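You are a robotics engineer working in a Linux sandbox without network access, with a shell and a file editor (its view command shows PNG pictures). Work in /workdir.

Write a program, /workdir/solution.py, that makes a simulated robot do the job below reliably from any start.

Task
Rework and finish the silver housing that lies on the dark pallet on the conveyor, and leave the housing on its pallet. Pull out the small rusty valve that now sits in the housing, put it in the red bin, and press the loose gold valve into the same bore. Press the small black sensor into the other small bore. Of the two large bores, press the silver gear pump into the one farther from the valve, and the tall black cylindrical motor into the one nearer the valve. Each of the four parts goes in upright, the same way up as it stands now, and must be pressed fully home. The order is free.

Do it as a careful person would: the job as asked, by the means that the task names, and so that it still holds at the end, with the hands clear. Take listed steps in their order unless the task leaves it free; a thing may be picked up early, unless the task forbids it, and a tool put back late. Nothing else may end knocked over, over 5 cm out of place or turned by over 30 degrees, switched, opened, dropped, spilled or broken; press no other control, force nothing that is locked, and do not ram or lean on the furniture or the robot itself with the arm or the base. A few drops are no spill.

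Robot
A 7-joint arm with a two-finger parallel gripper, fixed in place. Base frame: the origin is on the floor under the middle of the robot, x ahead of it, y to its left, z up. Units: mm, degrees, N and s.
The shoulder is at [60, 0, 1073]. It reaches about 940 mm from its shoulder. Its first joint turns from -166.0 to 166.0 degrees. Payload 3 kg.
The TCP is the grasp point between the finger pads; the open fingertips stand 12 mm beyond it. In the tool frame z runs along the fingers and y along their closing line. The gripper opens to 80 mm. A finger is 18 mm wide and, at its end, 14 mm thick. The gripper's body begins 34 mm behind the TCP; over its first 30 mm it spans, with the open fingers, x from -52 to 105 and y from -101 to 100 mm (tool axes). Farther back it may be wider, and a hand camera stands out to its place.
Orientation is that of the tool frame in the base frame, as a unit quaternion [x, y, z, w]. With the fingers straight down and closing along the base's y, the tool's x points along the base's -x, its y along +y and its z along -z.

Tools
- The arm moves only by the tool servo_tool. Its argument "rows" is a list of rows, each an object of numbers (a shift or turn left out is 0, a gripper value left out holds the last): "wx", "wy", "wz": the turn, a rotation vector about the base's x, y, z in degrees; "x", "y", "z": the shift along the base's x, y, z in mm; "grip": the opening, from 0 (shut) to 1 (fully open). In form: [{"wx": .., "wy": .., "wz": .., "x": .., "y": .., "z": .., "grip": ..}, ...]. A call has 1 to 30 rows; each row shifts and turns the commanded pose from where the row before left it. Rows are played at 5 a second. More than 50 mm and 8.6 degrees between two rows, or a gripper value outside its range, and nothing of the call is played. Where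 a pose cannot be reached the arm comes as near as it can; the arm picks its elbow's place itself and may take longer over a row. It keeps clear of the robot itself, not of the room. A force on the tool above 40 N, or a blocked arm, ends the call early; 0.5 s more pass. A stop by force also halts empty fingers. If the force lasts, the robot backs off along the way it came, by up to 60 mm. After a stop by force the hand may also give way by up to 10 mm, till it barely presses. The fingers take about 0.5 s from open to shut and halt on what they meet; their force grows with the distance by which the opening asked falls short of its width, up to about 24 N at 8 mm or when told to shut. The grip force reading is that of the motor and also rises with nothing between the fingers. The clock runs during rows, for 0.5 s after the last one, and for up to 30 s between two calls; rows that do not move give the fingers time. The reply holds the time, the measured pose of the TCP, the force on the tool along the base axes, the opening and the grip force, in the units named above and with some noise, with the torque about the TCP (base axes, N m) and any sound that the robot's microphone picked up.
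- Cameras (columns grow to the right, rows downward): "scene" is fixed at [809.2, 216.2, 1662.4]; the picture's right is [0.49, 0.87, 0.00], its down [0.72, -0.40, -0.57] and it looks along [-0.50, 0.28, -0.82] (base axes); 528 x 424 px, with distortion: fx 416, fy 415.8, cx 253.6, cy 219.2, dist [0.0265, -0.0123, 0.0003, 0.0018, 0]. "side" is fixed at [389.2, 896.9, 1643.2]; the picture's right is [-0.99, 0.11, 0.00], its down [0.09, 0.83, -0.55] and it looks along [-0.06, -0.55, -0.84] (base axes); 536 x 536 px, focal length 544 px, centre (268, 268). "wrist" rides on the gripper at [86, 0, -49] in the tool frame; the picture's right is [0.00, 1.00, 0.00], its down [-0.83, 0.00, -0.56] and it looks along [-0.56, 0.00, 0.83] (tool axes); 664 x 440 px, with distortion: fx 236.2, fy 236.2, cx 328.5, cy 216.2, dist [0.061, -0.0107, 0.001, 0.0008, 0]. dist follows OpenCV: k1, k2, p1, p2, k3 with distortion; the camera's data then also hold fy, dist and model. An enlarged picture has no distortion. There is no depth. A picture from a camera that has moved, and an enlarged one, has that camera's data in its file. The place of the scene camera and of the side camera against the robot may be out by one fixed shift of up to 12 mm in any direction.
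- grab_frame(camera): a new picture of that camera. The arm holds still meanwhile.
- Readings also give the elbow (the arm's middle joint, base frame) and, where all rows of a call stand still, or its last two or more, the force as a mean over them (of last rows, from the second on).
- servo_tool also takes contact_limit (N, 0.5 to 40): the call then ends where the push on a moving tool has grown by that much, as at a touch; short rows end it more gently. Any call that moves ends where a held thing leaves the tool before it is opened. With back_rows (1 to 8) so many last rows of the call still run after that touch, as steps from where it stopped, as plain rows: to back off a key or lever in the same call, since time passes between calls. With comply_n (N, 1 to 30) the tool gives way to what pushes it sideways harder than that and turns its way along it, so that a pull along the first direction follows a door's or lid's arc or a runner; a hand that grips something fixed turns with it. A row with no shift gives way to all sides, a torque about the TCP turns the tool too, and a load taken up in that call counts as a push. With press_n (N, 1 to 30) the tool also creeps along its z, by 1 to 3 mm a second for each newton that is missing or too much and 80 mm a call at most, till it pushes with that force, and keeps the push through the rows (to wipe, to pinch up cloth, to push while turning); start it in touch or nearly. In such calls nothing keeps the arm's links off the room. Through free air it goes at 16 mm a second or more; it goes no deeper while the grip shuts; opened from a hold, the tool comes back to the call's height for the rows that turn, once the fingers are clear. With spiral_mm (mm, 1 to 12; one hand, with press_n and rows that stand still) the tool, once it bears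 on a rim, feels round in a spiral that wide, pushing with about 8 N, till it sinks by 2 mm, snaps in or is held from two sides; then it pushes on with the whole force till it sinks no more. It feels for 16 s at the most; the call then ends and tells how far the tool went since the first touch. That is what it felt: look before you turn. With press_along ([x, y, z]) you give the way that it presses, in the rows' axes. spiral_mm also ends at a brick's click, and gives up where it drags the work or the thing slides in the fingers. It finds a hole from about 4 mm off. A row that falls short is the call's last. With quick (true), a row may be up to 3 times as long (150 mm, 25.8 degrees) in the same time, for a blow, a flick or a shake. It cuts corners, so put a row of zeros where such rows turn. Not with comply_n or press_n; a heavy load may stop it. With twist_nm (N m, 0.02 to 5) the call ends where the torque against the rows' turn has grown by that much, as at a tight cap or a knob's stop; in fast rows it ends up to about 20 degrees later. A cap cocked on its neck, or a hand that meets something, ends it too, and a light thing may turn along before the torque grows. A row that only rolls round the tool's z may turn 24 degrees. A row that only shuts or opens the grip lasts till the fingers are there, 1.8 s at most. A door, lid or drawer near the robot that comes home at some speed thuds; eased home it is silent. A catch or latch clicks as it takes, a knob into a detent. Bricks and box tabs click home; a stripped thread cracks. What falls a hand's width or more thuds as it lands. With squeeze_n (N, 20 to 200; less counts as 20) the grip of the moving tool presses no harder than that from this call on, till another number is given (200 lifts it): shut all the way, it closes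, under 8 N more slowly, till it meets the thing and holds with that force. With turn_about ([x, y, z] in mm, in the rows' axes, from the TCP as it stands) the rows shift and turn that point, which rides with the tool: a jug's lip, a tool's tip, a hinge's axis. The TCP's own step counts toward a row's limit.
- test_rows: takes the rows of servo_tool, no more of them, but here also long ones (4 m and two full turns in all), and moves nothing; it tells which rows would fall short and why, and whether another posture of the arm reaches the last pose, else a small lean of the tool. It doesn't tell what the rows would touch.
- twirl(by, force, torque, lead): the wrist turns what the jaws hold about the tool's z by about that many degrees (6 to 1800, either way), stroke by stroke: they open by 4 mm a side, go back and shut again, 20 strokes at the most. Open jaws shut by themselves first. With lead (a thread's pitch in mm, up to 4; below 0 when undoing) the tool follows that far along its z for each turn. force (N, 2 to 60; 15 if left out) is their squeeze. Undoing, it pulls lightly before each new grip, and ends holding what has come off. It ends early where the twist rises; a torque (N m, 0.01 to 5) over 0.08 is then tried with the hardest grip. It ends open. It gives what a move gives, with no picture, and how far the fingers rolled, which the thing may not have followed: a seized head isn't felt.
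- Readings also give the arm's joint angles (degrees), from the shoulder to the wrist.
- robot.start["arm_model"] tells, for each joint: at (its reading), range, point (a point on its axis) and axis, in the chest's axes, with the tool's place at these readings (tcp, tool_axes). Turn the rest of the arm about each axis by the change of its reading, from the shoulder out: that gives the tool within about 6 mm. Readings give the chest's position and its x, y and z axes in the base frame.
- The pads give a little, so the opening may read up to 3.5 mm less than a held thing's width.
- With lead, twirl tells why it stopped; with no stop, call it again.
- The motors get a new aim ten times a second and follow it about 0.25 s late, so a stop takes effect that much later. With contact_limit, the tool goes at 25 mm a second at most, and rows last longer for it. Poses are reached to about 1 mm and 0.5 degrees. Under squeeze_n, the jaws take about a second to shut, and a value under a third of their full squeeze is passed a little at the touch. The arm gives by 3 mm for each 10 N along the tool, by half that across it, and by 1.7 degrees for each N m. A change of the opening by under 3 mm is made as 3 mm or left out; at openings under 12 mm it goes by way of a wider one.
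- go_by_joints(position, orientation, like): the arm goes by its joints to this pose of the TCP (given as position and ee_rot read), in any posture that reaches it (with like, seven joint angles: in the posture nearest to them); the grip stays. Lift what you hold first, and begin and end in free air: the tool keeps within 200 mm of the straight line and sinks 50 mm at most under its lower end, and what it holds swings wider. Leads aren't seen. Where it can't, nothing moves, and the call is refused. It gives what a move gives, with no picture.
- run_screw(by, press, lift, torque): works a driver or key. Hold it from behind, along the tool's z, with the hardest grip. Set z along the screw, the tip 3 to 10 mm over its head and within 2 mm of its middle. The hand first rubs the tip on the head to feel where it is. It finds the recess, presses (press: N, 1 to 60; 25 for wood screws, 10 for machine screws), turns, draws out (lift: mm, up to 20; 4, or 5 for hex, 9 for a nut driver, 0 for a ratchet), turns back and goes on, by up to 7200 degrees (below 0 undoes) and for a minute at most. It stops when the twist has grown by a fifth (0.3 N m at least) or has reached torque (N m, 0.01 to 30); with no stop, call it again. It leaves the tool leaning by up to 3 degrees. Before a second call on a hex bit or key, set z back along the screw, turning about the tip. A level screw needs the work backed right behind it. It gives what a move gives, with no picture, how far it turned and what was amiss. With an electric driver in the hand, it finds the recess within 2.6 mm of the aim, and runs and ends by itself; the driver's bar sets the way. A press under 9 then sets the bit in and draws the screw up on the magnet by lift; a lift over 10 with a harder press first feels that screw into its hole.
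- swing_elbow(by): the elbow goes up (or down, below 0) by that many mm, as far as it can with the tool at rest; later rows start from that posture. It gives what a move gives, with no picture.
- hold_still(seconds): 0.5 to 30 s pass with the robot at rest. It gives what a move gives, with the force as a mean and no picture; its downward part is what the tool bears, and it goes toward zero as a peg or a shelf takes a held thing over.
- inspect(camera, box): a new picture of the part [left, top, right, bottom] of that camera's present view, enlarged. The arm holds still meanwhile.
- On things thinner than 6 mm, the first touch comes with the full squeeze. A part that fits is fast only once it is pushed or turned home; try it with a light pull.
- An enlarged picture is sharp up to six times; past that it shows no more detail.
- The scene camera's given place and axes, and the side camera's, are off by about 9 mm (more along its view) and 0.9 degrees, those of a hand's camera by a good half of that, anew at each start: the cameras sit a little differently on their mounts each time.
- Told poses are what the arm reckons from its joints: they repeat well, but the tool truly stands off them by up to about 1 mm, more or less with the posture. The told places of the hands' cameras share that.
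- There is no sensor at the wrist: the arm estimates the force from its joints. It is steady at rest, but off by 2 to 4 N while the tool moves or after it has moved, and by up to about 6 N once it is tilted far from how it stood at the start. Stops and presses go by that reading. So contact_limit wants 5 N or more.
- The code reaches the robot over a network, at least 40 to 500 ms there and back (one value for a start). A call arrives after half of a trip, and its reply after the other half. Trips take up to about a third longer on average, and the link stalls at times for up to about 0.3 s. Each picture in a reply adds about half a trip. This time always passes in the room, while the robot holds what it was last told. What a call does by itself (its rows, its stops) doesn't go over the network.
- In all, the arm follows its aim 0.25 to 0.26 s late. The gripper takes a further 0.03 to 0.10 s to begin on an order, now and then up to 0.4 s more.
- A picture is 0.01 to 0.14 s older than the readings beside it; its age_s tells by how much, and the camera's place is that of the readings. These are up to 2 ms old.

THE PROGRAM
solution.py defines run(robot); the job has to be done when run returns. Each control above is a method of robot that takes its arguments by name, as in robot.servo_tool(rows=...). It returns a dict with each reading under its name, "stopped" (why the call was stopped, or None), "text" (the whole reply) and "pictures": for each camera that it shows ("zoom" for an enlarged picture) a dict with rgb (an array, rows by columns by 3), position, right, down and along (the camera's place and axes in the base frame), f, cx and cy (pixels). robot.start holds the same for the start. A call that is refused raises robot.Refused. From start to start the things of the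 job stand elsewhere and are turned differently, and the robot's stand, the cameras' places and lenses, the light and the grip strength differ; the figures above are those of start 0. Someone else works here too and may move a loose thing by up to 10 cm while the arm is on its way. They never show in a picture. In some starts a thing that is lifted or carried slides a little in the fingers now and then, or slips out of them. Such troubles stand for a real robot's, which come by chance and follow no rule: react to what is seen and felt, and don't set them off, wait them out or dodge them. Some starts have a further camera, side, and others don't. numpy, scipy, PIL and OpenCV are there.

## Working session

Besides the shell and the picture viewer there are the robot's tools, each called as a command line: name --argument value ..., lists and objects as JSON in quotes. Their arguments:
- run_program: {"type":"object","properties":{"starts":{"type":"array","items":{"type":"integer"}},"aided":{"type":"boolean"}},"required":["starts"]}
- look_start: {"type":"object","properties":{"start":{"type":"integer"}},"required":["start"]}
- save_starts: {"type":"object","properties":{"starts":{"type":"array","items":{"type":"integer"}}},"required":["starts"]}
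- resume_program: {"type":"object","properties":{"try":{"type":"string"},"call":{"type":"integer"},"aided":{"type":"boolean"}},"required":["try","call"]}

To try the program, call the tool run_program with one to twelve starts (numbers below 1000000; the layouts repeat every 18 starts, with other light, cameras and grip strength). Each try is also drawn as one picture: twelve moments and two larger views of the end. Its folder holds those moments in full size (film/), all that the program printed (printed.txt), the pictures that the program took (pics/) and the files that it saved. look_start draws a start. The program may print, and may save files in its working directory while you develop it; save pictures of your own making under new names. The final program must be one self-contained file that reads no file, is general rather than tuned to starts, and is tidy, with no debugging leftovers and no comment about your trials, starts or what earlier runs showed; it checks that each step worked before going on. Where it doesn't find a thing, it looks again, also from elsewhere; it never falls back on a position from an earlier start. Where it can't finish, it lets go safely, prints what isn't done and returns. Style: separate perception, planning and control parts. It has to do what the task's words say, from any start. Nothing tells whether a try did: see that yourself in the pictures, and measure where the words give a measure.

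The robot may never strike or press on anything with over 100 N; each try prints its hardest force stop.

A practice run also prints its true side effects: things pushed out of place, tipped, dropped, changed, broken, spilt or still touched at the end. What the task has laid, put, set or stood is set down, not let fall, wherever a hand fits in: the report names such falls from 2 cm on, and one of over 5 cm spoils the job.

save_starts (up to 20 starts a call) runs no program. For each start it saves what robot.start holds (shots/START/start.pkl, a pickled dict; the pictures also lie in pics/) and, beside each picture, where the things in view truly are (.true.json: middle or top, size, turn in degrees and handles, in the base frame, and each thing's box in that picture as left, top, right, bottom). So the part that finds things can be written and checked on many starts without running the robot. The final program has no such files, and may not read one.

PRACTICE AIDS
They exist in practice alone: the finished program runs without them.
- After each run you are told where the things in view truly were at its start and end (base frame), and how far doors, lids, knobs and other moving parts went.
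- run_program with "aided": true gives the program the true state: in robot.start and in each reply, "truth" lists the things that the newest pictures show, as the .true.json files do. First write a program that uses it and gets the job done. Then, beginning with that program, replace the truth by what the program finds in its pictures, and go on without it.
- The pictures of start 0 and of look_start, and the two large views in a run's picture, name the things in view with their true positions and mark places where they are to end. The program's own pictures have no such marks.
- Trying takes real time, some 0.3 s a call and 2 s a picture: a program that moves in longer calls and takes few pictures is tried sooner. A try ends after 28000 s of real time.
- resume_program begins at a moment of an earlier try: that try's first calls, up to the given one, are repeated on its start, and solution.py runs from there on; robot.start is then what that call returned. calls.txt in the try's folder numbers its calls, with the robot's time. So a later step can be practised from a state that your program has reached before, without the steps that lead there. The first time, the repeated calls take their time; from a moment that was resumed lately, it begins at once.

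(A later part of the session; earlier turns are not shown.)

```bash
cd /workdir; cat src/b_percept.py
```

```text
# ======================================================================================
# Perception: from pictures to poses
# ======================================================================================

LIKELY = 0.3               # edge support that bears out a known pose,
SURE = 0.4                 # ... from which a new one counts as seen,
CERTAIN = 0.5              # ... and from which no better one is looked for
# How far a fitted pose may stray from its guess: three shifts, then three turns.
RESTING = np.array([3, 3, 0.01, 0.01, 0.01, 8])
TUMBLED = np.array([4, 4, 4, 10, 10, 10])
MOUNT_ERROR = np.array([5, 5, 12, 0.7, 0.7, 0.7])
NO_SHIFT = np.zeros((1, 3))


def nudge(step):
    return pose(step[:3], step[3:6])


def level_shifts(reach, step):
    return block(*[np.arange(-reach, reach + step / 2, step)] * 2, (0,))


def camera_pose(picture):
    result = np.eye(4)
    result[:3] = np.column_stack([picture[key] for key in ("right", "down", "along", "position")])
    return result


def edge_directions(image, blur):
    """The image's edges as a complex field: twice their normal's angle, saturating in size."""
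    smooth = cv2.GaussianBlur(image, (0, 0), blur)
    gradient = cv2.Sobel(smooth, cv2.CV_32F, 1, 0) + 1j * cv2.Sobel(smooth, cv2.CV_32F, 0, 1)
    energy = (np.abs(gradient) ** 2).sum(2)
    floor = max(4 * np.median(energy[energy > 0]) if energy.any() else 0, 0.05 / blur ** 2)
    return ((gradient ** 2).sum(2) / (energy + floor)).astype(np.complex64)


class Lens:
    """A camera's geometry. `mount` corrects its told pose; `blockers` may stand in its way."""

    def __init__(self, picture, told, mount, blockers=()):
        self.size = np.array(picture["rgb"].shape[1::-1])
        self.focal = np.array([picture["f"], picture.get("fy", picture["f"])])
        self.centre = np.array([picture["cx"], picture["cy"]])
        self.distortion = np.array(picture.get("dist", np.zeros(5)), float)
        self.told, self.mount, self.blockers = told, mount, blockers

    @property
    def camera(self):
        return self.told @ self.mount

    @property
    def eye(self):
        return self.camera[:3, 3]

    def project(self, points, mount=None):
        camera = self.camera if mount is None else self.told @ mount
        local = (np.asarray(points, float) - camera[:3, 3]) @ camera[:3, :3]
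        x, y = np.moveaxis(np.clip(local[..., :2] / local[..., 2:].clip(1), -1.7, 1.7), -1, 0)
        k1, k2, p1, p2, k3 = self.distortion
        r2 = x * x + y * y
        radial = 1 + r2 * (k1 + r2 * (k2 + r2 * k3))
        bent = np.stack([x * radial + 2 * p1 * x * y + p2 * (r2 + 2 * x * x),
                         y * radial + p1 * (r2 + 2 * y * y) + 2 * p2 * x * y], -1)
        return self.centre + self.focal * bent

    def on_level(self, pixel, z):
        """The point at height z that shows at this pixel."""
        flat = ((np.array(pixel, float) - self.centre) / self.focal).reshape(1, 1, 2)
        ray = self.camera[:3, :3] @ np.append(cv2.undistortPoints(flat, np.eye(3),
                                                                  self.distortion), 1)
        return self.eye + ray * (z - self.eye[2]) / min(ray[2], -0.1)

    def scale(self, point):
        """Pixels per mm at this point."""
        return self.focal[0] / max((point - self.eye) @ self.camera[:3, 2], 20)

    def visible_shift(self, start, end):
        """The level shift between two points, without what only changes their distance."""
        line = (start - self.eye) / np.linalg.norm(start - self.eye)
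        return (end - start - (end - start) @ line * line) * (1, 1, 0)

    def shows(self, pixels):
        return ((pixels > 2) & (pixels < self.size - 3)).all(-1)

    def outline(self, shape, frame, others=()):
        """The shape's edge points that show here (shape's frame), their pixels and normals."""
        points, tangents = shape.outline(carry(inverse(frame), self.eye))
        placed = carry(frame, points)
        pixels = self.project(placed)
        along = self.project(carry(frame, points + 0.1 * tangents)) - pixels
        length = np.linalg.norm(along, axis=1)
        keep = self.shows(pixels) & (length > 0.03 * self.scale(frame[:3, 3]))
        for blocker, place in (*self.blockers, *others):
            back = inverse(place)
            keep &= ~blocker.hides(carry(back, placed), carry(back, self.eye))
        return points[keep], pixels[keep], along[keep, ::-1] * (-1, 1) / length[keep, None]

    def share_in_view(self, shape, frame, others=()):
        whole, _ = shape.outline(carry(inverse(frame), self.eye))
        return len(self.outline(shape, frame, others)[0]) / max(len(whole), 1)


class View(Lens):
    """A picture with the geometry of its camera."""

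    def __init__(self, picture, mount, blockers=()):
        super().__init__(picture, camera_pose(picture), mount, blockers)
        self.rgb = picture["rgb"]
        self.tones = np.log(self.rgb.astype(np.float32) + 25)
        self._fields = {}

    @cached_property
    def smooth(self):
        return cv2.GaussianBlur(self.tones, (0, 0), 0.9)

    def edges(self, blur):
        blur = max(0.8, round(2 * blur) / 2)
        if blur not in self._fields:
            self._fields[blur] = edge_directions(self.tones, blur)
        return self._fields[blur]

    def edges_near(self, pixels, normals, reach):
        """For each pixel the best edge within reach along its normal, and whether there is one."""
        steps = np.arange(-np.ceil(reach) - 1, np.ceil(reach) + 1.1, 0.5)
        profile = 0
        for aside in (-1.5, 0, 1.5):
            start = pixels + aside * normals[:, ::-1] * (-1, 1)
            line = (start[:, None] + steps[:, None] * normals[:, None]).astype(np.float32)
            profile = profile + cv2.remap(self.smooth, line, None, cv2.INTER_LINEAR,
                                          borderMode=cv2.BORDER_REPLICATE) / 3
        slope = 2 * np.linalg.norm(np.gradient(profile, axis=1), axis=2)
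        peaks = (slope[:, 1:-1] >= slope[:, :-2]) & (slope[:, 1:-1] > slope[:, 2:])
        merit = peaks * np.sqrt(slope[:, 1:-1]) * np.exp(-0.5 * (steps[1:-1] / reach) ** 2)
        best = merit.argmax(1) + 1
        found = (merit.max(1) > 0) & (slope[np.arange(len(pixels)), best] > 0.03)
        return pixels + steps[best, None] * normals, found

    def level_edges(self, grid):
        """The picture's edges as they lie on a level grid of points, and where that is in view."""
        pixels = self.project(grid).astype(np.float32)
        cell = self.scale(grid[len(grid) // 2, len(grid) // 2]) * (grid[0, 1, 0] - grid[0, 0, 0])
        image = cv2.GaussianBlur(self.tones, (0, 0), 0.4 * cell) if cell > 1.2 else self.tones
        flat = cv2.remap(image, pixels, None, cv2.INTER_LINEAR, borderMode=cv2.BORDER_REPLICATE)
        shown = self.shows(pixels)
        return edge_directions(flat * shown[..., None], 1.0) * shown, shown

    def red_patches(self):
        """The convex outlines of the red patches, largest first."""
        red, green, blue = np.moveaxis(cv2.blur(self.rgb.astype(np.float32), (3, 3)), 2, 0)
        mask = (red > 1.6 * np.maximum(green, blue) + 10) & (green < 1.35 * blue + 8)
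        mask = cv2.morphologyEx(mask.astype(np.uint8), cv2.MORPH_CLOSE, np.ones((7, 7)))
        contours, _ = cv2.findContours(mask, cv2.RETR_EXTERNAL, cv2.CHAIN_APPROX_SIMPLE)
        hulls = [cv2.convexHull(contour)[:, 0].astype(np.float32) for contour in contours]
        return sorted((hull for hull in hulls if cv2.contourArea(hull) > 200),
                      key=cv2.contourArea, reverse=True)


def edge_support(shape, frame, views, others=(), blur=0.2, shifts=NO_SHIFT):
    """How well the pictures' edges bear out the pose after each shift: 0 by chance, 1 at best."""
    total, count = np.zeros(len(shifts)), 0
    for view in views:
        points, _, normals = view.outline(shape, frame, others)
        pixels = view.project(carry(frame, points) + shifts[:, None])
        column, row = np.moveaxis(np.clip(pixels.round(), 0, view.size - 1).astype(int), -1, 0)
        edges = view.edges(blur * view.scale(frame[:3, 3]))[row, column]
        total += (edges * (normals[:, 0] - 1j * normals[:, 1]) ** 2).real.sum(1)
        count += len(points)
    return total / max(count, 60)


def best_guess(shape, frames, shifts, views, others=(), blur=0.6):
    """Of these poses, each moved by each shift, the one that the pictures bear out best."""
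    scores = np.array([edge_support(shape, frame, views, others, blur, shifts) for frame in frames])
    frame, shift = np.unravel_index(scores.argmax(), scores.shape)
    return shifted(frames[frame], shifts[shift])


def fit_edges(shape, views, state, spread, others=(), reaches=(1.5, 1.0, 0.6, 0.4)):
    """Draws the shape's edges onto the pictures' edges, looking ever less far for them.

    `state` makes the shape's pose and a camera mount (None: as it is) of a vector, whose
    entries are expected to lie within `spread` of zero. Returns the best state.
    """
    vector = np.zeros(len(spread))
    for reach in reaches:
        frame, mount = state(vector)
        matches = []
        for view in views:
            view.mount = view.mount if mount is None else mount
            points, pixels, normals = view.outline(shape, frame, others)
            if len(points):
                scale = view.scale(carry(frame, points.mean(0)))
                targets, found = view.edges_near(pixels, normals, max(reach * scale, 1.2))
                matches.append((view, points[found], targets[found], normals[found] / scale))
        if not matches:
            break

        def misses(trial):
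            place, camera = state(trial)
            return np.concatenate([
                ((view.project(carry(place, points), camera) - targets) * normals).sum(1)
                for view, points, targets, normals in matches])

        miss = misses(vector)
        slopes = np.column_stack([(misses(vector + 0.01 * unit) - miss) / 0.01
                                  for unit in np.eye(len(vector))])
        step = np.zeros(len(vector))
        for _ in range(6):
            weighted = slopes.T / (1 + ((miss + slopes @ step) / (0.4 * reach)) ** 2)
            step = -np.linalg.solve(weighted @ slopes + np.diag(spread ** -2.0),
                                    weighted @ miss + vector * spread ** -2.0)
        vector = vector + step
    return state(vector)


def fit_pose(shape, guess, views, spread, others=(), blur=0.2):
    """The pose near the guess that the pictures show, after its edge support."""
    def state(step):
        return shifted(turned(guess, middle, step[3:]), step[:3]), None

    middle = carry(guess, shape.middle)
    frame, _ = fit_edges(shape, views, state, spread, others, np.array([7, 5, 3, 2]) * blur)
    return edge_support(shape, frame, views, others, blur)[0], frame


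def match_layers(layers, views, centre, half, yaws, step, count=1, allowed=None):
    """Searches a level square for a pattern of level edges. Gives the best (score, pose) pairs."""
    axis = np.arange(-half, half + step / 2, step)
    grid = np.stack([*np.meshgrid(axis, axis), np.zeros((len(axis),) * 2)], -1) + centre
    size = cv2.getOptimalDFTSize(len(axis) + int(90 / step))
    spectra = []
    for height, _, _ in layers:
        edges, seen = zip(*[view.level_edges(grid + height * UP) for view in views])
        edges = sum(edges) / np.maximum(sum(seen), min(len(views), 1.5))
        spectra.append(fft2(edges.astype(np.complex64), (size, size)))
    best, best_yaw = np.full(grid.shape[:2], -1.0), np.zeros(grid.shape[:2])
    for yaw in yaws:
        spin, product = np.exp(1j * np.radians(yaw)), 0
        for spectrum, (_, points, tangents) in zip(spectra, layers):
            spots = (points[:, 0] + 1j * points[:, 1]) * spin / step
            kernel = np.zeros((size, size), np.complex64)
            np.add.at(kernel, (spots.imag.round().astype(int), spots.real.round().astype(int)),
                      -((tangents[:, 0] + 1j * tangents[:, 1]) * spin) ** 2)
            product = product + spectrum * fft2(kernel).conj()
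        score = ifft2(product).real[:len(axis), :len(axis)]
        best_yaw[score > best] = yaw
        best = np.maximum(best, score)
    best /= sum(len(points) for _, points, _ in layers)
    if allowed is not None:
        best *= allowed(grid.reshape(-1, 3)).reshape(best.shape)
    found = []
    for _ in range(count):
        row, column = np.unravel_index(best.argmax(), best.shape)
        found.append((best[row, column], upright(grid[row, column], best_yaw[row, column])))
        cv2.circle(best, (int(column), int(row)), int(12 / step), -1, -1)
    return [(score, frame) for score, frame in found if score > 0.1]


def spot_housing(view, height):
    """Scored guesses at the housing in a wide picture."""
    middle = view.on_level(view.centre, height)
    return match_layers(HOUSING.layers(), [view], middle, 500, range(0, 360, 5), 2.0, 2)


def sight_housing(view, guess):
    """The housing's pose as a closer picture from an uncalibrated camera shows it."""
    found = [match for rise in range(-45, 46, 15)
             for match in match_layers(HOUSING.layers(), [view], guess[:3, 3] + rise * UP, 150,
                                       range(0, 360, 3), 1.25)]
    _, frame = max(found, key=lambda match: match[0], default=(0, guess))
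    for blur in (0.6, 0.3):
        support, frame = fit_pose(HOUSING, frame, [view], np.array([4, 4, 15, 1, 1, 3]), blur=blur)
    return support, upright(frame[:3, 3], yaw_of(frame))


def calibrate(sightings, housing, mount, height_doubt):
    """The housing's pose and the hand camera's mount that agree best with all sightings.

    A sighting is a view with the pixels at which it shows the housing's corners.
    """
    def state(vector):
        return housing @ nudge(vector), mount @ nudge(vector[6:])

    def misses(vector):
        frame, camera = state(vector)
        corners = carry(frame, HOUSING.rim_corners)
        return np.concatenate([vector / spread] + [
            (view.project(corners, camera) - pixels).ravel() / view.scale(frame[:3, 3])
            for view, pixels in sightings])

    spread = np.r_[30, 30, height_doubt, 0.01, 0.01, 5, MOUNT_ERROR]
    rough = least_squares(misses, np.zeros(12), loss="soft_l1").x
    views = [view for view, _ in sightings]
    frame, camera = fit_edges(HOUSING, views, lambda step: state(rough + step), spread)
    return edge_support(HOUSING, frame, views, blur=0.3)[0], frame, camera


def spot_standing(part, views, centre, allowed):
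    """Scored guesses at the part, standing on a level."""
    layers = [layer for layer in part.shape.layers() if layer[0] > part.height - 25]
    return match_layers(layers, views, centre, 220, range(0, part.period, 10), 1.0, 3, allowed)


def sight_part(part, guess, views, others):
    """The part's pose if it rests about as guessed, after its edge support."""
    middle = part.middle(guess)
    spins, ends = (range(0, part.period, 6), (0, 180)) if stands(guess) else ((0, -5, 5), (0,))
    frames = [turned(guess, middle, spin * UP) for spin in spins]
    frame = best_guess(part.shape, frames, level_shifts(6, 0.75), views, others)
    frames = [turned(frame, part.middle(frame), end * UP) for end in ends]
    return max((fit_pose(part.shape, frame, views, RESTING, others) for frame in frames),
               key=lambda fit: fit[0])


def novelty(before, after, blur):
    """Where a picture differs from an earlier one from the same place, from 0 to 1."""
    near = np.ones((3, 3))
    now = after.smooth - np.median(after.smooth - before.smooth, axis=(0, 1))
    excess = np.maximum(now - cv2.dilate(before.smooth, near), cv2.erode(before.smooth, near) - now)
    return cv2.GaussianBlur((excess.max(2) > 0.1).astype(np.float32), (0, 0), blur)


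def search_reach(part):
    """How far from a spot a fallen part is looked for."""
    return 20 + part.height / 6


def spot_changes(part, befores, afters, points):
    """Those of the points at which several pictures have changed, the clearest first."""
    votes = []
    for before, after in zip(befores, afters):
        pixels = after.project(points)
        column, row = np.clip(pixels.round(), 0, after.size - 1).astype(int).T
        votes.append(novelty(before, after, part.height / 5)[row, column] * after.shows(pixels))
    votes = np.sort(votes, axis=0)
    scores = np.sqrt(votes[-1] * votes[-2]) + votes[:-2].sum(0) / 2
    while scores.max() > 0.1:
        best = points[scores.argmax()]
        yield best
        scores[np.linalg.norm(points - best, axis=1) < search_reach(part) + 5] = 0


def attitudes(part):
    """Poses with the part's middle at the origin that cover all the ways in which it can point."""
    for lean in range(0, 181, 15):
        for heading in np.linspace(0, 360, int(23 * np.sin(np.radians(lean))) + 1, endpoint=False):
            for roll in range(0, part.period, 30):
                yield (pose(turn=heading * UP) @ pose(turn=(0, lean, 0))
                       @ upright(-part.shape.middle, roll))


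class Matcher:
    """Scores a pose near a centre in one picture, under many shifts at once."""

    def __init__(self, view, centre, cell, shifts):
        self.view, self.shrink = view, 1 / (cell * view.scale(centre))
        small = cv2.resize(view.tones, None, fx=self.shrink, fy=self.shrink,
                           interpolation=cv2.INTER_AREA)
        self.size = np.array(small.shape[:2]) + 24
        self.spectrum = fft2(edge_directions(small, 0.8), self.size)
        moved = (view.project(centre + shifts) - view.project(centre)) * self.shrink
        self.cells = tuple((moved.round().astype(int)[:, ::-1] % self.size).T)

    def scores(self, shape, frame):
        _, pixels, normals = self.view.outline(shape, frame)
        kernel = np.zeros(self.size, np.complex64)
        np.add.at(kernel, tuple((pixels * self.shrink).astype(int)[:, ::-1].T),
                  (normals[:, 0] + 1j * normals[:, 1]) ** 2)
        return ifft2(self.spectrum * fft2(kernel).conj()).real[self.cells] / max(len(pixels), 60)


def sight_fallen(part, centre, views, others, is_taken):
    """The part's pose near this point, however it points, after its edge support.

    A pose of which little would show counts for less, since a few edges may match by chance.
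    """
    def refined(guess, blur):
        support, frame = fit_pose(part.shape, guess, views, TUMBLED, others, blur)
        share = np.mean([view.share_in_view(part.shape, frame, others) for view in views])
        return 0 if is_taken(part.middle(frame)) else support * min(2 * share, 1), frame

    cell, reach = part.height / 32, search_reach(part)
    steps = np.arange(-reach, reach, cell)
    shifts = block(steps, steps, steps[np.abs(steps) < 22])
    matchers = [Matcher(view, centre, cell, shifts) for view in views]
    fits = []
    for attitude in attitudes(part):
        frame = shifted(attitude, centre)
        scores = sum(matcher.scores(part.shape, frame) for matcher in matchers)
        fits.append((scores.max(), shifted(frame, shifts[scores.argmax()])))
    for kept, blur in ((60, cell / 2), (15, cell / 4), (5, 0.2)):
        fits = [refined(frame, blur)
                for _, frame in heapq.nlargest(kept, fits, key=lambda fit: fit[0])]
    return max(fits, key=lambda fit: fit[0])


def sight_held(part, tool, held, view, others, most_swing):
    """The part's pose in the tool's frame: as before, unless it has clearly slid or swung."""
    def refined(guess):
        frame, _ = fit_edges(
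            part.shape, [view],
            lambda step: (tool @ nudge(step) @ guess @ upright((0, 0, 0), step[6]), None), spread,
            others)
        return edge_support(part.shape, frame, [view], others)[0], inverse(tool) @ frame

    play = most_swing / 12
    spread = np.array([0.3 * play, 0.3, 0.3 * play, 0.2, 0.5 * play, 0.2, 5])
    pinch = carry(held, -held[:3, 2] @ held[:3, 3] * UP)
    frames = [tool @ turned(held, pinch, (0, swing, 0))
              for swing in np.arange(-most_swing, most_swing + 1, 1.5)]
    across = np.cross(tool[:3, 1], UP)
    slides = np.array([down * UP + aside * across for down in np.arange(-26, 7, 0.75)
                       for aside in np.arange(1 - play, play)])
    moved = refined(inverse(tool) @ best_guess(part.shape, frames, slides, [view], others))
    support, _ = refined(held)
    return moved if moved[0] > support + 0.1 else (support, held)


def spot_bin(view, floor):
    """Poses of the bin, standing at this height, that would show as the picture's red patches."""
    def misfit(state, patch):
        pixels = view.project(carry(upright((*state[:2], floor), state[2]), BIN.corners))
        hull = cv2.convexHull(np.clip(pixels, 0, view.size).astype(np.float32))
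        shared, _ = cv2.intersectConvexConvex(hull, patch)
        return 1 - shared / (cv2.contourArea(hull) + cv2.contourArea(patch) - shared)

    for patch in view.red_patches()[:3]:
        middle = view.on_level((patch.min(0) + patch.max(0)) / 2, floor + 45)[:2]
        starts = [np.array([*middle, yaw]) for yaw in range(0, 360, 45)]
        fits = [minimize(misfit, start, (patch,), "Nelder-Mead", tol=0.2,
                         options={"initial_simplex": start + 15 * np.eye(4, 3)})
                for start in starts]
        best = min(fits, key=lambda fit: fit.fun)
        if best.fun < 0.5:
            yield upright((*best.x[:2], floor), best.x[2])


def sight_bin(guess, view, others=()):
    frames = [guess @ upright((0, 0, 0), end + spin) for end in (0, 180) for spin in (-3, 0, 3)]
    frame = best_guess(BIN, frames, level_shifts(9, 1.5), [view], others, blur=1.5)
    return fit_pose(BIN, frame, [view], RESTING, others, blur=0.6)
```

```bash
cd /workdir; cat src/c_plan.py
```

```text
# ======================================================================================
# Planning: from poses to grasps, routes and the order of work
# ======================================================================================

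SHOULDER_AHEAD = 60.0
SHOULDER_HEIGHT = 1073.0
WRIST_BEHIND = 207.0       # the wrist's bend lies this far behind the TCP ...
WRIST_ASIDE = 88.0         # ... and this far off the tool's axis
WRIST_REACH = 708.0
TWIST_RANGE = (75.0, 375.0)        # of the tool's azimuth, from the bearing of the arm
ROOMY = 8.0                # a clearance that leaves nothing to wish for
TIGHT = 2.5                # a clearance that is accepted only for want of a better
TRAVEL_CLEARANCE = 20.0
TILTS = (0, -10, 10, -20, 20, -30, 30, -40, 40)
STEEP_TILTS = (0, -7, 7, -20, 20, -35, 35, 45, 55)
ROLLS = (0, -10, 10, -20, 20)
MOST_TILT = 62.0
# How far the fingertips pass the axis of a fallen part, and the cost of that.
BITES = {12.0: 0.0, 7.5: 0.5, 5.0: 2.0, 2.5: 5.0, -1.0: 14.0}
SPINS = range(0, 360, 15)
NO_WAY = 100.0             # the cost of a part that cannot be moved at all
WORTH_CLEARING = 10.0      # the saving in cost for which another part is set aside


def tool_pose(position, azimuth, tilt=0.0, roll=0.0):
    """The tool pointing down with its x along `azimuth`; `tilt` swings it towards its x."""
    result = pose(position)
    turn = Rotation.from_euler("ZXY", (azimuth, roll, -tilt), degrees=True)
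    result[:3, :3] = turn.as_matrix() * (1, -1, -1)
    return result


def arm_bearing(position):
    return bearing(position - (SHOULDER_AHEAD, 0, 0))


def tool_state(tool):
    """Position, azimuth, tilt and roll. The azimuth's cut lies where the wrist cannot turn."""
    azimuth, roll, tilt = Rotation.from_matrix(tool[:3, :3] * (1, -1, -1)).as_euler("ZXY", True)
    return np.r_[tool[:3, 3], wrap(azimuth, arm_bearing(tool[:3, 3]) + 45), -tilt, roll]


def posture_key(tool):
    """Alike for poses that ask about the same of the arm."""
    return tuple(np.round(tool_state(tool) / (80, 80, 80, 25, 12, 12)))


def alike(tool, other):
    return gap(tool, other) < 12 and np.linalg.norm(turn_between(tool, other)) < 12


def blend(start, end, step, turn_step, eased=False):
    """Poses that lead from one to the other by steps of at most that size."""
    first, last = tool_state(start), tool_state(end)
    steps = max(gap(start, end) / step, np.abs(last - first)[3:].sum() / turn_step, 1)
    count = int(np.ceil(steps * (np.pi / 2 if eased and steps > 1 else 1)))
    shares = np.arange(1, count + 1) / count
    shares = (1 - np.cos(np.pi * shares)) / 2 if eased else shares
    return [tool_pose(state[:3], *state[3:]) for state in first + np.outer(shares, last - first)]


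def in_reach(tool):
    axis = tool[:3, 2]
    wrist = tool[:3, 3] - WRIST_BEHIND * axis - (SHOULDER_AHEAD, 0, SHOULDER_HEIGHT)
    along = wrist @ axis
    stretch = np.hypot(along, np.linalg.norm(wrist - along * axis) - WRIST_ASIDE)
    twist = wrap(bearing(tool[:3, 1]) + 90 - arm_bearing(tool[:3, 3]), 45)
    return stretch < WRIST_REACH and TWIST_RANGE[0] < twist < TWIST_RANGE[1]


def tip_depth(tool):
    """How far the fingertips reach below the TCP."""
    return FINGERTIP * -tool[2, 2] + FINGER_HALF_WIDTH * abs(tool[2, 0])


@lru_cache(None)
def hand_points(opening):
    """Points all over the fingers, and over the rest of the hand."""
    body = np.vstack([surface_points(HAND_BODY, 7), surface_points(WRIST, 15)])
    return surface_points(fingers(opening), 4), body


class Obstacles:
    """Measures from points to a set of columns."""

    def __init__(self, columns):
        rows = [(*column.frame[:2, 3], *column.frame[:2, 0], *column.half, column.rounding,
                 column.top, column.bottom) for column in columns]
        self.table = np.array(rows, np.float32).T[..., None]

    def offsets(self, points):
        """For each column and point: how far it lies beside, and above or below, the column."""
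        x, y, cos, sin, half_x, half_y, rounding, top, bottom = self.table
        points = points.astype(np.float32)
        east, north = points[:, 0] - x, points[:, 1] - y
        along = np.abs(cos * east + sin * north) - half_x
        across = np.abs(cos * north - sin * east) - half_y
        return (self._distance(along, across) - rounding,
                np.maximum(points[:, 2] - top, bottom - points[:, 2]))

    @staticmethod
    def _distance(first, second):
        outside = np.sqrt(np.maximum(first, 0) ** 2 + np.maximum(second, 0) ** 2)
        return outside + np.minimum(np.maximum(first, second), 0)

    def distances(self, points):
        return self._distance(*self.offsets(points)).min(0)

    def lift(self, points, clearance):
        """How far the points have to rise to pass with this clearance."""
        aside, above = self.offsets(points)
        return float(np.where(aside < clearance, clearance - above, 0).max(initial=0))


class Stances:
    """Rates poses of the hand about a part: the lower the cost, the better."""

    def __init__(self, world, part):
        self.obstacles = Obstacles(world.obstacles(but=part) + world.machinery())
        self.conveyor = world.conveyor
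        self._costs = {}

    def cost(self, tool, opening):
        key = (np.round(tool[:3] * (100, 100, 100, 2)) + 0).tobytes(), opening
        if key not in self._costs:
            self._costs[key] = self._rate(tool, opening)
        return self._costs[key]

    def _rate(self, tool, opening):
        finger_points, body_points = hand_points(opening)
        for points in (finger_points[::-8], body_points[::-8], finger_points):
            if self.obstacles.distances(carry(tool, points)).min() < 1:
                return np.inf
        if not (in_reach(tool) and in_reach(shifted(tool, 70 * UP))):
            return np.inf
        points = carry(tool, np.vstack([finger_points, body_points]))
        heights = points[:len(finger_points), 2]       # the fingers may end near the ground
        heights[:] = np.maximum(heights, heights.min() + ROOMY)
        clearance = self.obstacles.distances(points).min()
        if clearance < 1:
            return np.inf
        camera_aside = abs(wrap(bearing(tool[:3, 1]) + 180 - yaw_of(self.conveyor)))
        return max(ROOMY - clearance, 0) + 4 * max(TIGHT - clearance, 0) + 0.003 * camera_aside


@dataclass(frozen=True)
class Grasp:
    tool: np.ndarray
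    held: np.ndarray       # the part's pose in the tool's frame, once the fingers are shut
    width: float
    opening: float
    cost: float = 0.0

    def loosened(self, part):
        """The opening at which the part is let go."""
        return max(part.opening, min(self.width + 12, FULL_OPENING))


@dataclass(frozen=True)
class Target:
    frame: np.ndarray
    cost: float
    final: bool = False    # whether this is where the job wants the part


@dataclass(frozen=True)
class Move:
    grasp: Grasp
    target: Target
    cost: float

    @property
    def release(self):
        return self.target.frame @ inverse(self.grasp.held)


def standing_grasps(part, frame):
    """Ways to take a standing part by its head."""
    for closing, tilt, (rank, tips) in itertools.product(part.closings, TILTS,
                                                         enumerate(part.tip_heights)):
        tool = tool_pose(frame[:3, 3], yaw_of(frame) + closing + 90, tilt)
        tool = shifted(tool, UP * (tips + tip_depth(tool)))
        yield Grasp(tool, inverse(tool) @ frame, part.width, part.opening, 0.06 * abs(tilt) + rank)


def fallen_holds(part, frame, closing):
    """Where fingers that close along this direction can take a fallen part, which they square up.

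    Gives the point on its axis, its pose and width in the fingers, and a cost.
    """
    axis = frame[:3, 2]
    skew = np.degrees(np.arcsin(np.clip(axis @ closing, -1, 1)))
    if abs(skew) > 77:
        yield part.middle(frame), frame, part.height, 3.0
    elif abs(skew) < 47:
        hinge = np.cross(closing, axis) / np.cos(np.radians(skew))
        holds = [(station, part.width, 0.5 * rank) for rank, station in enumerate(part.stations)]
        holds += [(14, 2 * part.stem_radius, 4.0), (5, 2 * part.stem_radius, 6.0)]
        for station, width, cost in holds:
            point = carry(frame, station * UP)
            yield point, turned(frame, point, skew * hinge), width, cost + 0.15 * abs(skew)


def fallen_grasps(part, frame):
    """Ways to take a part that lies, leans or is upside down."""
    skin = carry(frame, part.skin)
    for spin, roll in itertools.product(SPINS, ROLLS):
        azimuth = bearing(frame[:3, 2]) + spin
        untilted = tool_pose((0, 0, 0), azimuth, 0, roll)[:3, :3]
        holds = list(fallen_holds(part, frame, untilted[:, 1]))
        for tilt in STEEP_TILTS:
            axes = tool_pose((0, 0, 0), azimuth, tilt, roll)
            tips = tip_depth(tool_pose((0, 0, 0), azimuth, tilt))
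            for (point, squared, width, cost), bite in itertools.product(holds, BITES):
                ahead, aside, below = ((skin - point) @ untilted).T
                passed = (np.abs(ahead) < 11 + 0.25 * abs(tilt)) & (below < bite + 3)
                span = 2 * np.abs(aside[passed]).max() + 0.035 * abs(roll) * max(bite, 0)
                if span < FULL_OPENING - 8:
                    tool = shifted(axes, point + (bite - tips) * untilted[:, 2])
                    yield Grasp(tool, inverse(tool) @ squared, width,
                                min(3 * round(span / 3 + 3), FULL_OPENING),
                                cost + BITES[bite] + 0.03 * abs(tilt) + 0.15 * abs(roll))


def grasps(part, frame, failed=()):
    """Ways to take the part that keep it off the hand's body. Those like failed ones cost more."""
    for grasp in (standing_grasps if stands(frame) else fallen_grasps)(part, frame):
        palm_room = PALM + part.corners(grasp.held)[:, 2].min()
        if palm_room > 2:
            failures = sum(alike(grasp.tool, tool) for tool in failed)
            yield replace(grasp, cost=grasp.cost + max(5 - palm_room, 0) + 10 * failures)


def spun(part, frame, ground):
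    """Poses like this one that rest on this point, turned about the vertical in steps."""
    rise = part.middle(frame)[2] - part.corners(frame)[:, 2].min()
    moved = shifted(frame, ground + rise * UP - part.middle(frame))
    return [turned(moved, ground, spin * UP) for spin in SPINS]


def room_for(part, frame, columns):
    """Whether the part can come down to this pose between these columns."""
    points = carry(frame, part.skin)
    points[:, 2] = np.maximum(points[:, 2], points[:, 2].min() + 4)
    return not columns or Obstacles(columns).distances(points).min() > 1


def seat_targets(world, part, frame):
    """Poses in the part's bore, and a little short of home in case the hand cannot get down."""
    seat = upright(world.seat(world.bores[part])[:3, 3], yaw_of(frame))
    fallen = [footprint(other, place) for other, place in world.parts.items()
              if other is not part and not stands(place)]
    if not room_for(part, seat, fallen) or part is VALVE and world.in_bore(OLD_VALVE):
        return []
    return [Target(place, 0.6 * short, True) for short in (0, 6, 12)
            for place in spun(part, seat, seat[:3, 3] + short * UP)]


def bin_targets(world, part, frame):
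    """Poses on the bin's floor, and a little over it in case the hand cannot get down."""
    return [Target(place, 0.5 * spot[2] + 0.01 * np.linalg.norm(spot[:2]), True)
            for spot in block((-50, -35, -20, 0, 25), (-15, 0, 15), (0, 6, 14, 28))
            for place in spun(part, frame, carry(world.bin, spot + BIN_FLOOR * UP))]


def job_targets(world, part, frame):
    return (bin_targets if part is OLD_VALVE else seat_targets)(world, part, frame)


def standing_targets(world, part, frame, cost):
    """Poses in which the part stands free on the pallet."""
    columns = world.obstacles(but=part)
    return [Target(place, cost + 0.002 * gap(place, frame))
            for spot in carry(world.conveyor, block(range(-70, 71, 20), (-105, 105), (0,)))
            if room_for(part, upright(spot), columns)
            for place in spun(part, upright(spot, yaw_of(frame)), spot)]


def lying_targets(world, part, frame, cost):
    """Poses on the pallet from which a fallen part can be taken so as to set it upright."""
    if lean_of(frame) < 135:
        hinge = upright((0, 0, 0), bearing(frame[:3, 2]))[:3, 1]
        flats = [turned(frame, frame[:3, 3], (90 - lean_of(frame)) * hinge)]
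    else:
        flats = [pose(turn=(0, 90, 0)) @ pose(turn=roll * UP) for roll in range(0, 360, 90)]
    columns, stances, targets = world.obstacles(but=part), Stances(world, part), []
    spots = carry(world.conveyor, block(range(-90, 91, 45), (-115, -100, 100, 115), (0,)))
    for flat, spot in itertools.product(flats, spots):
        for place in spun(part, flat, spot):
            tool = tool_pose(carry(place, part.stations[0] * UP), bearing(-place[:3, 2]), 45)
            retake = stances.cost(shifted(tool, 9 * UP), part.opening)
            if retake < np.inf and room_for(part, place, columns):
                targets.append(Target(place, cost + retake + 0.002 * gap(place, frame)))
    return targets


def spare_targets(world, part, frame):
    """Places on the pallet from which the part can be taken again."""
    if stands(frame):
        return standing_targets(world, part, frame, 50)
    extra = 40 if part is OLD_VALVE else 0
    return (standing_targets(world, part, frame, 10 + extra)
            + lying_targets(world, part, frame, 15 + extra))


def all_targets(world, part, frame):
    targets = job_targets(world, part, frame)
    return targets if stands(frame) else targets + spare_targets(world, part, frame)


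def moves(world, part, options, targets, in_hand=False):
    """The ways to bring a part to one of the targets by one of the grasps, cheapest first.

    A way waits in the queue under the least that it can cost, and is rated once it comes first.
    """
    def rate_pick(cost, grasp):
        cost += 0 if in_hand else stances.cost(grasp.tool, grasp.opening)
        if cost < np.inf:
            axes = (frames @ inverse(grasp.held))[:, :3, :3]
            tilts = np.degrees(np.arccos(np.clip(-axes[:, 2, 2], -1, 1)))
            turns = np.arccos(np.clip(((axes * grasp.tool[:3, :3]).sum((1, 2)) - 1) / 2, -1, 1))
            least = cost + costs + 0.5 * turns + 0.1 * np.maximum(tilts - 40, 0)
            usable = np.flatnonzero((tilts < MOST_TILT) & (np.abs(axes[:, 2, 1]) < 0.4))
            offer(Move(grasp, targets[index], least[index])
                  for index in usable[least[usable].argsort()])

    def offer(rest):
        for move in itertools.islice(rest, 1):
            heapq.heappush(queue, (move.cost, next(tickets), rate_release, (move, rest)))

    def rate_release(cost, entry):
        move, rest = entry
        cost += stances.cost(move.release, move.grasp.loosened(part))
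        if cost < np.inf:
            cost += 0.003 * abs(tool_state(move.release)[3] - tool_state(move.grasp.tool)[3])
            heapq.heappush(queue, (cost, next(tickets), None, replace(move, cost=cost)))
        offer(rest)

    stances, tickets = Stances(world, part), itertools.count()
    frames = np.array([target.frame for target in targets])
    costs = np.array([target.cost for target in targets])
    queue = sorted((grasp.cost, next(tickets), rate_pick, grasp) for grasp in options if targets)
    while queue:
        cost, _, rate, entry = heapq.heappop(queue)
        if rate is None:
            yield entry
        else:
            rate(cost, entry)


def least_cost(world, part, targets):
    frame = world.parts[part]
    options = moves(world, part, grasps(part, frame), targets(world, part, frame))
    return next((move.cost for move in options), NO_WAY)


def clearing_targets(world, part, other):
    """Places on the pallet for the other part that leave the hand more room for this one."""
    @lru_cache(None)
    def cost(*spot):
        parts = {**rest, other: upright(spot)} if spot else rest
        return least_cost(replace(world, parts=parts), part, all_targets)

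    rest = dict(world.parts)
    frame = rest.pop(other)
    limit = cost(*frame[:3, 3]) - WORTH_CLEARING
    targets = standing_targets(world, other, frame, 0) if cost() < limit else []
    return [replace(target, cost=target.cost + later) for target in targets
            if (later := cost(*target.frame[:3, 3].round(1))) < limit]


def next_part(world, waiting):
    """A fallen part, or else the part to begin with so that the hand has room for all of them."""
    @lru_cache(None)
    def cost(part, before):
        parts = {other: world.seat(world.bores[other]) if other in before else frame
                 for other, frame in world.parts.items()
                 if not (other is OLD_VALVE and other in before)}
        return least_cost(replace(world, parts=parts), part, job_targets)

    for part in waiting:
        if not stands(world.parts[part]) or part is not OLD_VALVE and world.in_bore(part):
            return part
    best_total, best = np.inf, waiting[0]
    for order in itertools.permutations(waiting):
        if OLD_VALVE in order and VALVE in order[:order.index(OLD_VALVE)]:
            continue
        total = 0
        for position, part in enumerate(order):
            total += max(cost(part, frozenset(order[:position])) - 4, 0)
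            if total > best_total - 1:
                break
        else:
            best_total, best = total, order[0]
    return best


class Agenda:
    """Decides, round by round, which part is worked on, and when to give up."""

    TRIES = (4, 10)        # for each part: before the others go first, and in all
    IDLE_ROUNDS = 4        # in a row that bring up nothing to work on

    def __init__(self):
        self.part = None
        self.tries = Counter()
        self.put_off = set()       # parts that have no room until something else has been moved
        self.idle_rounds = 0
        self.finished = False

    def begin_round(self):
        """Tells whether another round is worth while."""
        self.part = None
        self.idle_rounds += 1
        return not self.finished and self.idle_rounds <= self.IDLE_ROUNDS

    def take_next(self, world):
        self.finished = all(map(world.is_done, ALL_PARTS))
        for most_tries in self.TRIES:
            waiting = [part for part in world.waiting()
                       if part not in self.put_off and self.tries[part] < most_tries]
            if world.in_bore(OLD_VALVE) and OLD_VALVE not in waiting and VALVE in waiting:
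                waiting.remove(VALVE)
            if waiting:
                self.part, self.idle_rounds = next_part(world, waiting), 0
                self.tries[self.part] += 1
                break
        return self.part

    def note_success(self):
        self.put_off.clear()

    def note_setback(self, setback):
        if isinstance(setback, NoRoom):
            self.put_off.add(self.part)


def travel_obstacles(world, load):
    """An empty hand keeps above whatever may stand on the pallet; a load passes what is known."""
    if load is not None:
        return Obstacles(world.obstacles())
    tallest = SEAT_HEIGHT + MOTOR.height
    return Obstacles(world.obstacles() + [slab(world.conveyor, (-150, 150), (-150, 150), tallest)])


def route(world, start, goal, load=None):
    """Waypoints up from the start and across to a pose over the goal.

    `load` gives the points of a held part in the tool's frame.
    """
    points = np.vstack(hand_points(FULL_OPENING))[::3]
    points = points if load is None else np.vstack([points, load])
    below, machinery = travel_obstacles(world, load), Obstacles(world.machinery())
    line = world.conveyor
    first, last = tool_state(start), tool_state(goal)
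    detour = carry(line, (carry(inverse(line), first[:3])[0], -70, first[2] - line[2, 3]))
    halfway = carry(line, (carry(inverse(line), last[:3])[0], -40, last[2] - line[2, 3]))
    options = []
    for vias in ([], [tool_pose(halfway, (first[3] + last[3]) / 2)], [tool_pose(detour, first[3])]):
        legs = [start, *vias, goal]
        path = [start] + [tool for one, other in zip(legs, legs[1:])
                          for tool in blend(one, other, 20, 12)]
        lifts = [below.lift(carry(tool, points), TRAVEL_CLEARANCE) for tool in path]
        height = max([tool[2, 3] + lift for tool, lift in zip(path, lifts) if lift > 0], default=0)
        path, legs = ([at_height(tool, max(tool[2, 3], height)) for tool in poses]
                      for poses in (path, legs))
        intrusion = sum(max(0, -machinery.distances(carry(tool, points)).min()) for tool in path)
        if intrusion == 0:
            return legs
        options.append((intrusion, legs))
    return min(options, key=lambda option: option[0])[1]


def viewing_pose(world, target, side, distance, slant, tilt=0.0):
    """The hand camera at this distance from the target, `side` degrees round from the robot's side.

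    Gives None where the hand cannot go.
    """
    azimuth = yaw_of(world.conveyor) - 90 + side
    eye = carry(upright(target, azimuth) @ pose(turn=(0, slant, 0)), distance * UP)
    tool = tool_pose(eye, azimuth, tilt) @ pose(-HAND_CAMERA)
    points = np.vstack(hand_points(FULL_OPENING))
    lift = travel_obstacles(world, None).lift(carry(tool, points), TRAVEL_CLEARANCE)
    tool = shifted(tool, lift * UP)
    free = Obstacles(world.machinery()).distances(carry(tool, points)).min() > TIGHT
    return tool if free and in_reach(tool) else None


def viewing_poses(world, target, sides, distance, slant):
    """A pose for each side from which the target can be looked at."""
    poses = []
    for side in sides:
        choices = (viewing_pose(world, target, side, distance, slant, tilt)
                   for tilt in (0, -20, 15))
        poses += itertools.islice((tool for tool in choices if tool is not None), 1)
    return poses


def ring_of_views(world, target):
    """Poses all round a point, those from the robot's side first."""
    poses = []
    for side in (0, 70, -60, 130, -120, 35, -30):
        poses += (viewing_poses(world, target, [side], 190, 25)
                  or viewing_poses(world, target, [side], 230, 48))
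    return poses


def calibration_poses(world):
    """Views of the housing that differ in twist, tilt and distance."""
    middle = carry(world.housing, RIM_HEIGHT * UP)
    poses = [viewing_pose(world, middle, *view) for view in (
        (0, 280, 22, 0), (0, 240, 45, -25), (0, 220, 10, 15), (-60, 220, 25, 0), (45, 240, 40, -15),
        (90, 210, 25, 0), (150, 210, 20, 0))]
    return [tool for tool in poses if tool is not None]


def survey_poses(world):
    """Views that between them show the pallet and the line either side of it, up to the bin."""
    to_bin = world.way_to_bin()
    views = ((-250 * np.sign(to_bin), 0, 300, 25), (0, -60, 320, 25), (0, 0, 330, 30),
             (0, 90, 320, 25), (0.6 * to_bin, 45, 300, 25), (to_bin, 0, 300, 25))
    return [tool for along, side, distance, slant in views
            for tool in viewing_poses(world, carry(world.conveyor, (along, 0, 0)), [side], distance,
                                      slant)]


def resting_points(world, part):
    """Where the middle of a fallen part may be."""
    to_bin = world.way_to_bin()
    ends = min(to_bin - 300, -450), max(to_bin + 300, 450)
    points = carry(world.conveyor, block(np.arange(*ends, 4), range(-160, 280, 4), (0,)))
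    points[:, 2] -= heights_over_ground(world, points)
    return np.vstack([points + height * UP
                      for height in np.arange(part.radius - 4, part.height / 2 + 30, 4)])


def heights_over_ground(world, points):
    aside, above = Obstacles(world.supports()).offsets(points)
    return np.where(aside <= 0.5, above, np.inf).min(0)


def standing_room(world, supports, points):
    """Which of the points lie on one of these supports, clear of the housing and the parts."""
    taken = Obstacles([footprint(part, frame) for part, frame in world.parts.items()]
                      + [slab(world.housing, (-90, 90), (-60, 60), 1)])
    return ((Obstacles(supports).distances(points) < 1) & (heights_over_ground(world, points) > -2)
            & (taken.offsets(points)[0].min(0) > 5))


def settled(world, part, frame):
    """The pose; if it is nearly upright, made so and set on its support."""
    foot = part.middle(frame) - part.shape.middle
    hover = heights_over_ground(world, foot[None])[0]
    foot = foot - hover * UP if abs(hover) < 4.5 else foot
    return upright(foot, yaw_of(frame)) if stands(frame) else frame


def rest_pose(world):
    """A pose well clear of everything, where the arm can change its posture."""
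    return tool_pose(carry(world.conveyor, (0, -170, 300)), yaw_of(world.conveyor) + 270)


def lookouts(tool):
    """Poses near the start, drawn in towards the robot, that change what all cameras see."""
    state = tool_state(tool)
    for swing in (0, -30, 30):
        frame = upright((SHOULDER_AHEAD, 0, 0), arm_bearing(state[:3]) + swing)
        yield tool_pose(carry(frame, (370, 0, state[2])), yaw_of(frame) + 180, -15)


def pressing_pose(world, part, point, like):
    """The pose, turned nearly as `like`, in which the shut fingertips rest on this point."""
    stances, azimuth = Stances(world, part), tool_state(like)[3]
    options = []
    for spin, tilt in itertools.product(SPINS, TILTS):
        tool = tool_pose(point, azimuth + spin, tilt)
        tool = tool @ pose((FINGER_HALF_WIDTH * np.sign(tilt), 0, -FINGERTIP))
        options.append((0.1 * abs(tilt) + 0.01 * abs(wrap(spin)), tool))
    best_cost, best = np.inf, None
    for cost, tool in sorted(options, key=lambda option: option[0]):
        if cost < best_cost and (cost := cost + stances.cost(shifted(tool, 2 * UP), 0)) < best_cost:
            best_cost, best = cost, tool
    return best
```

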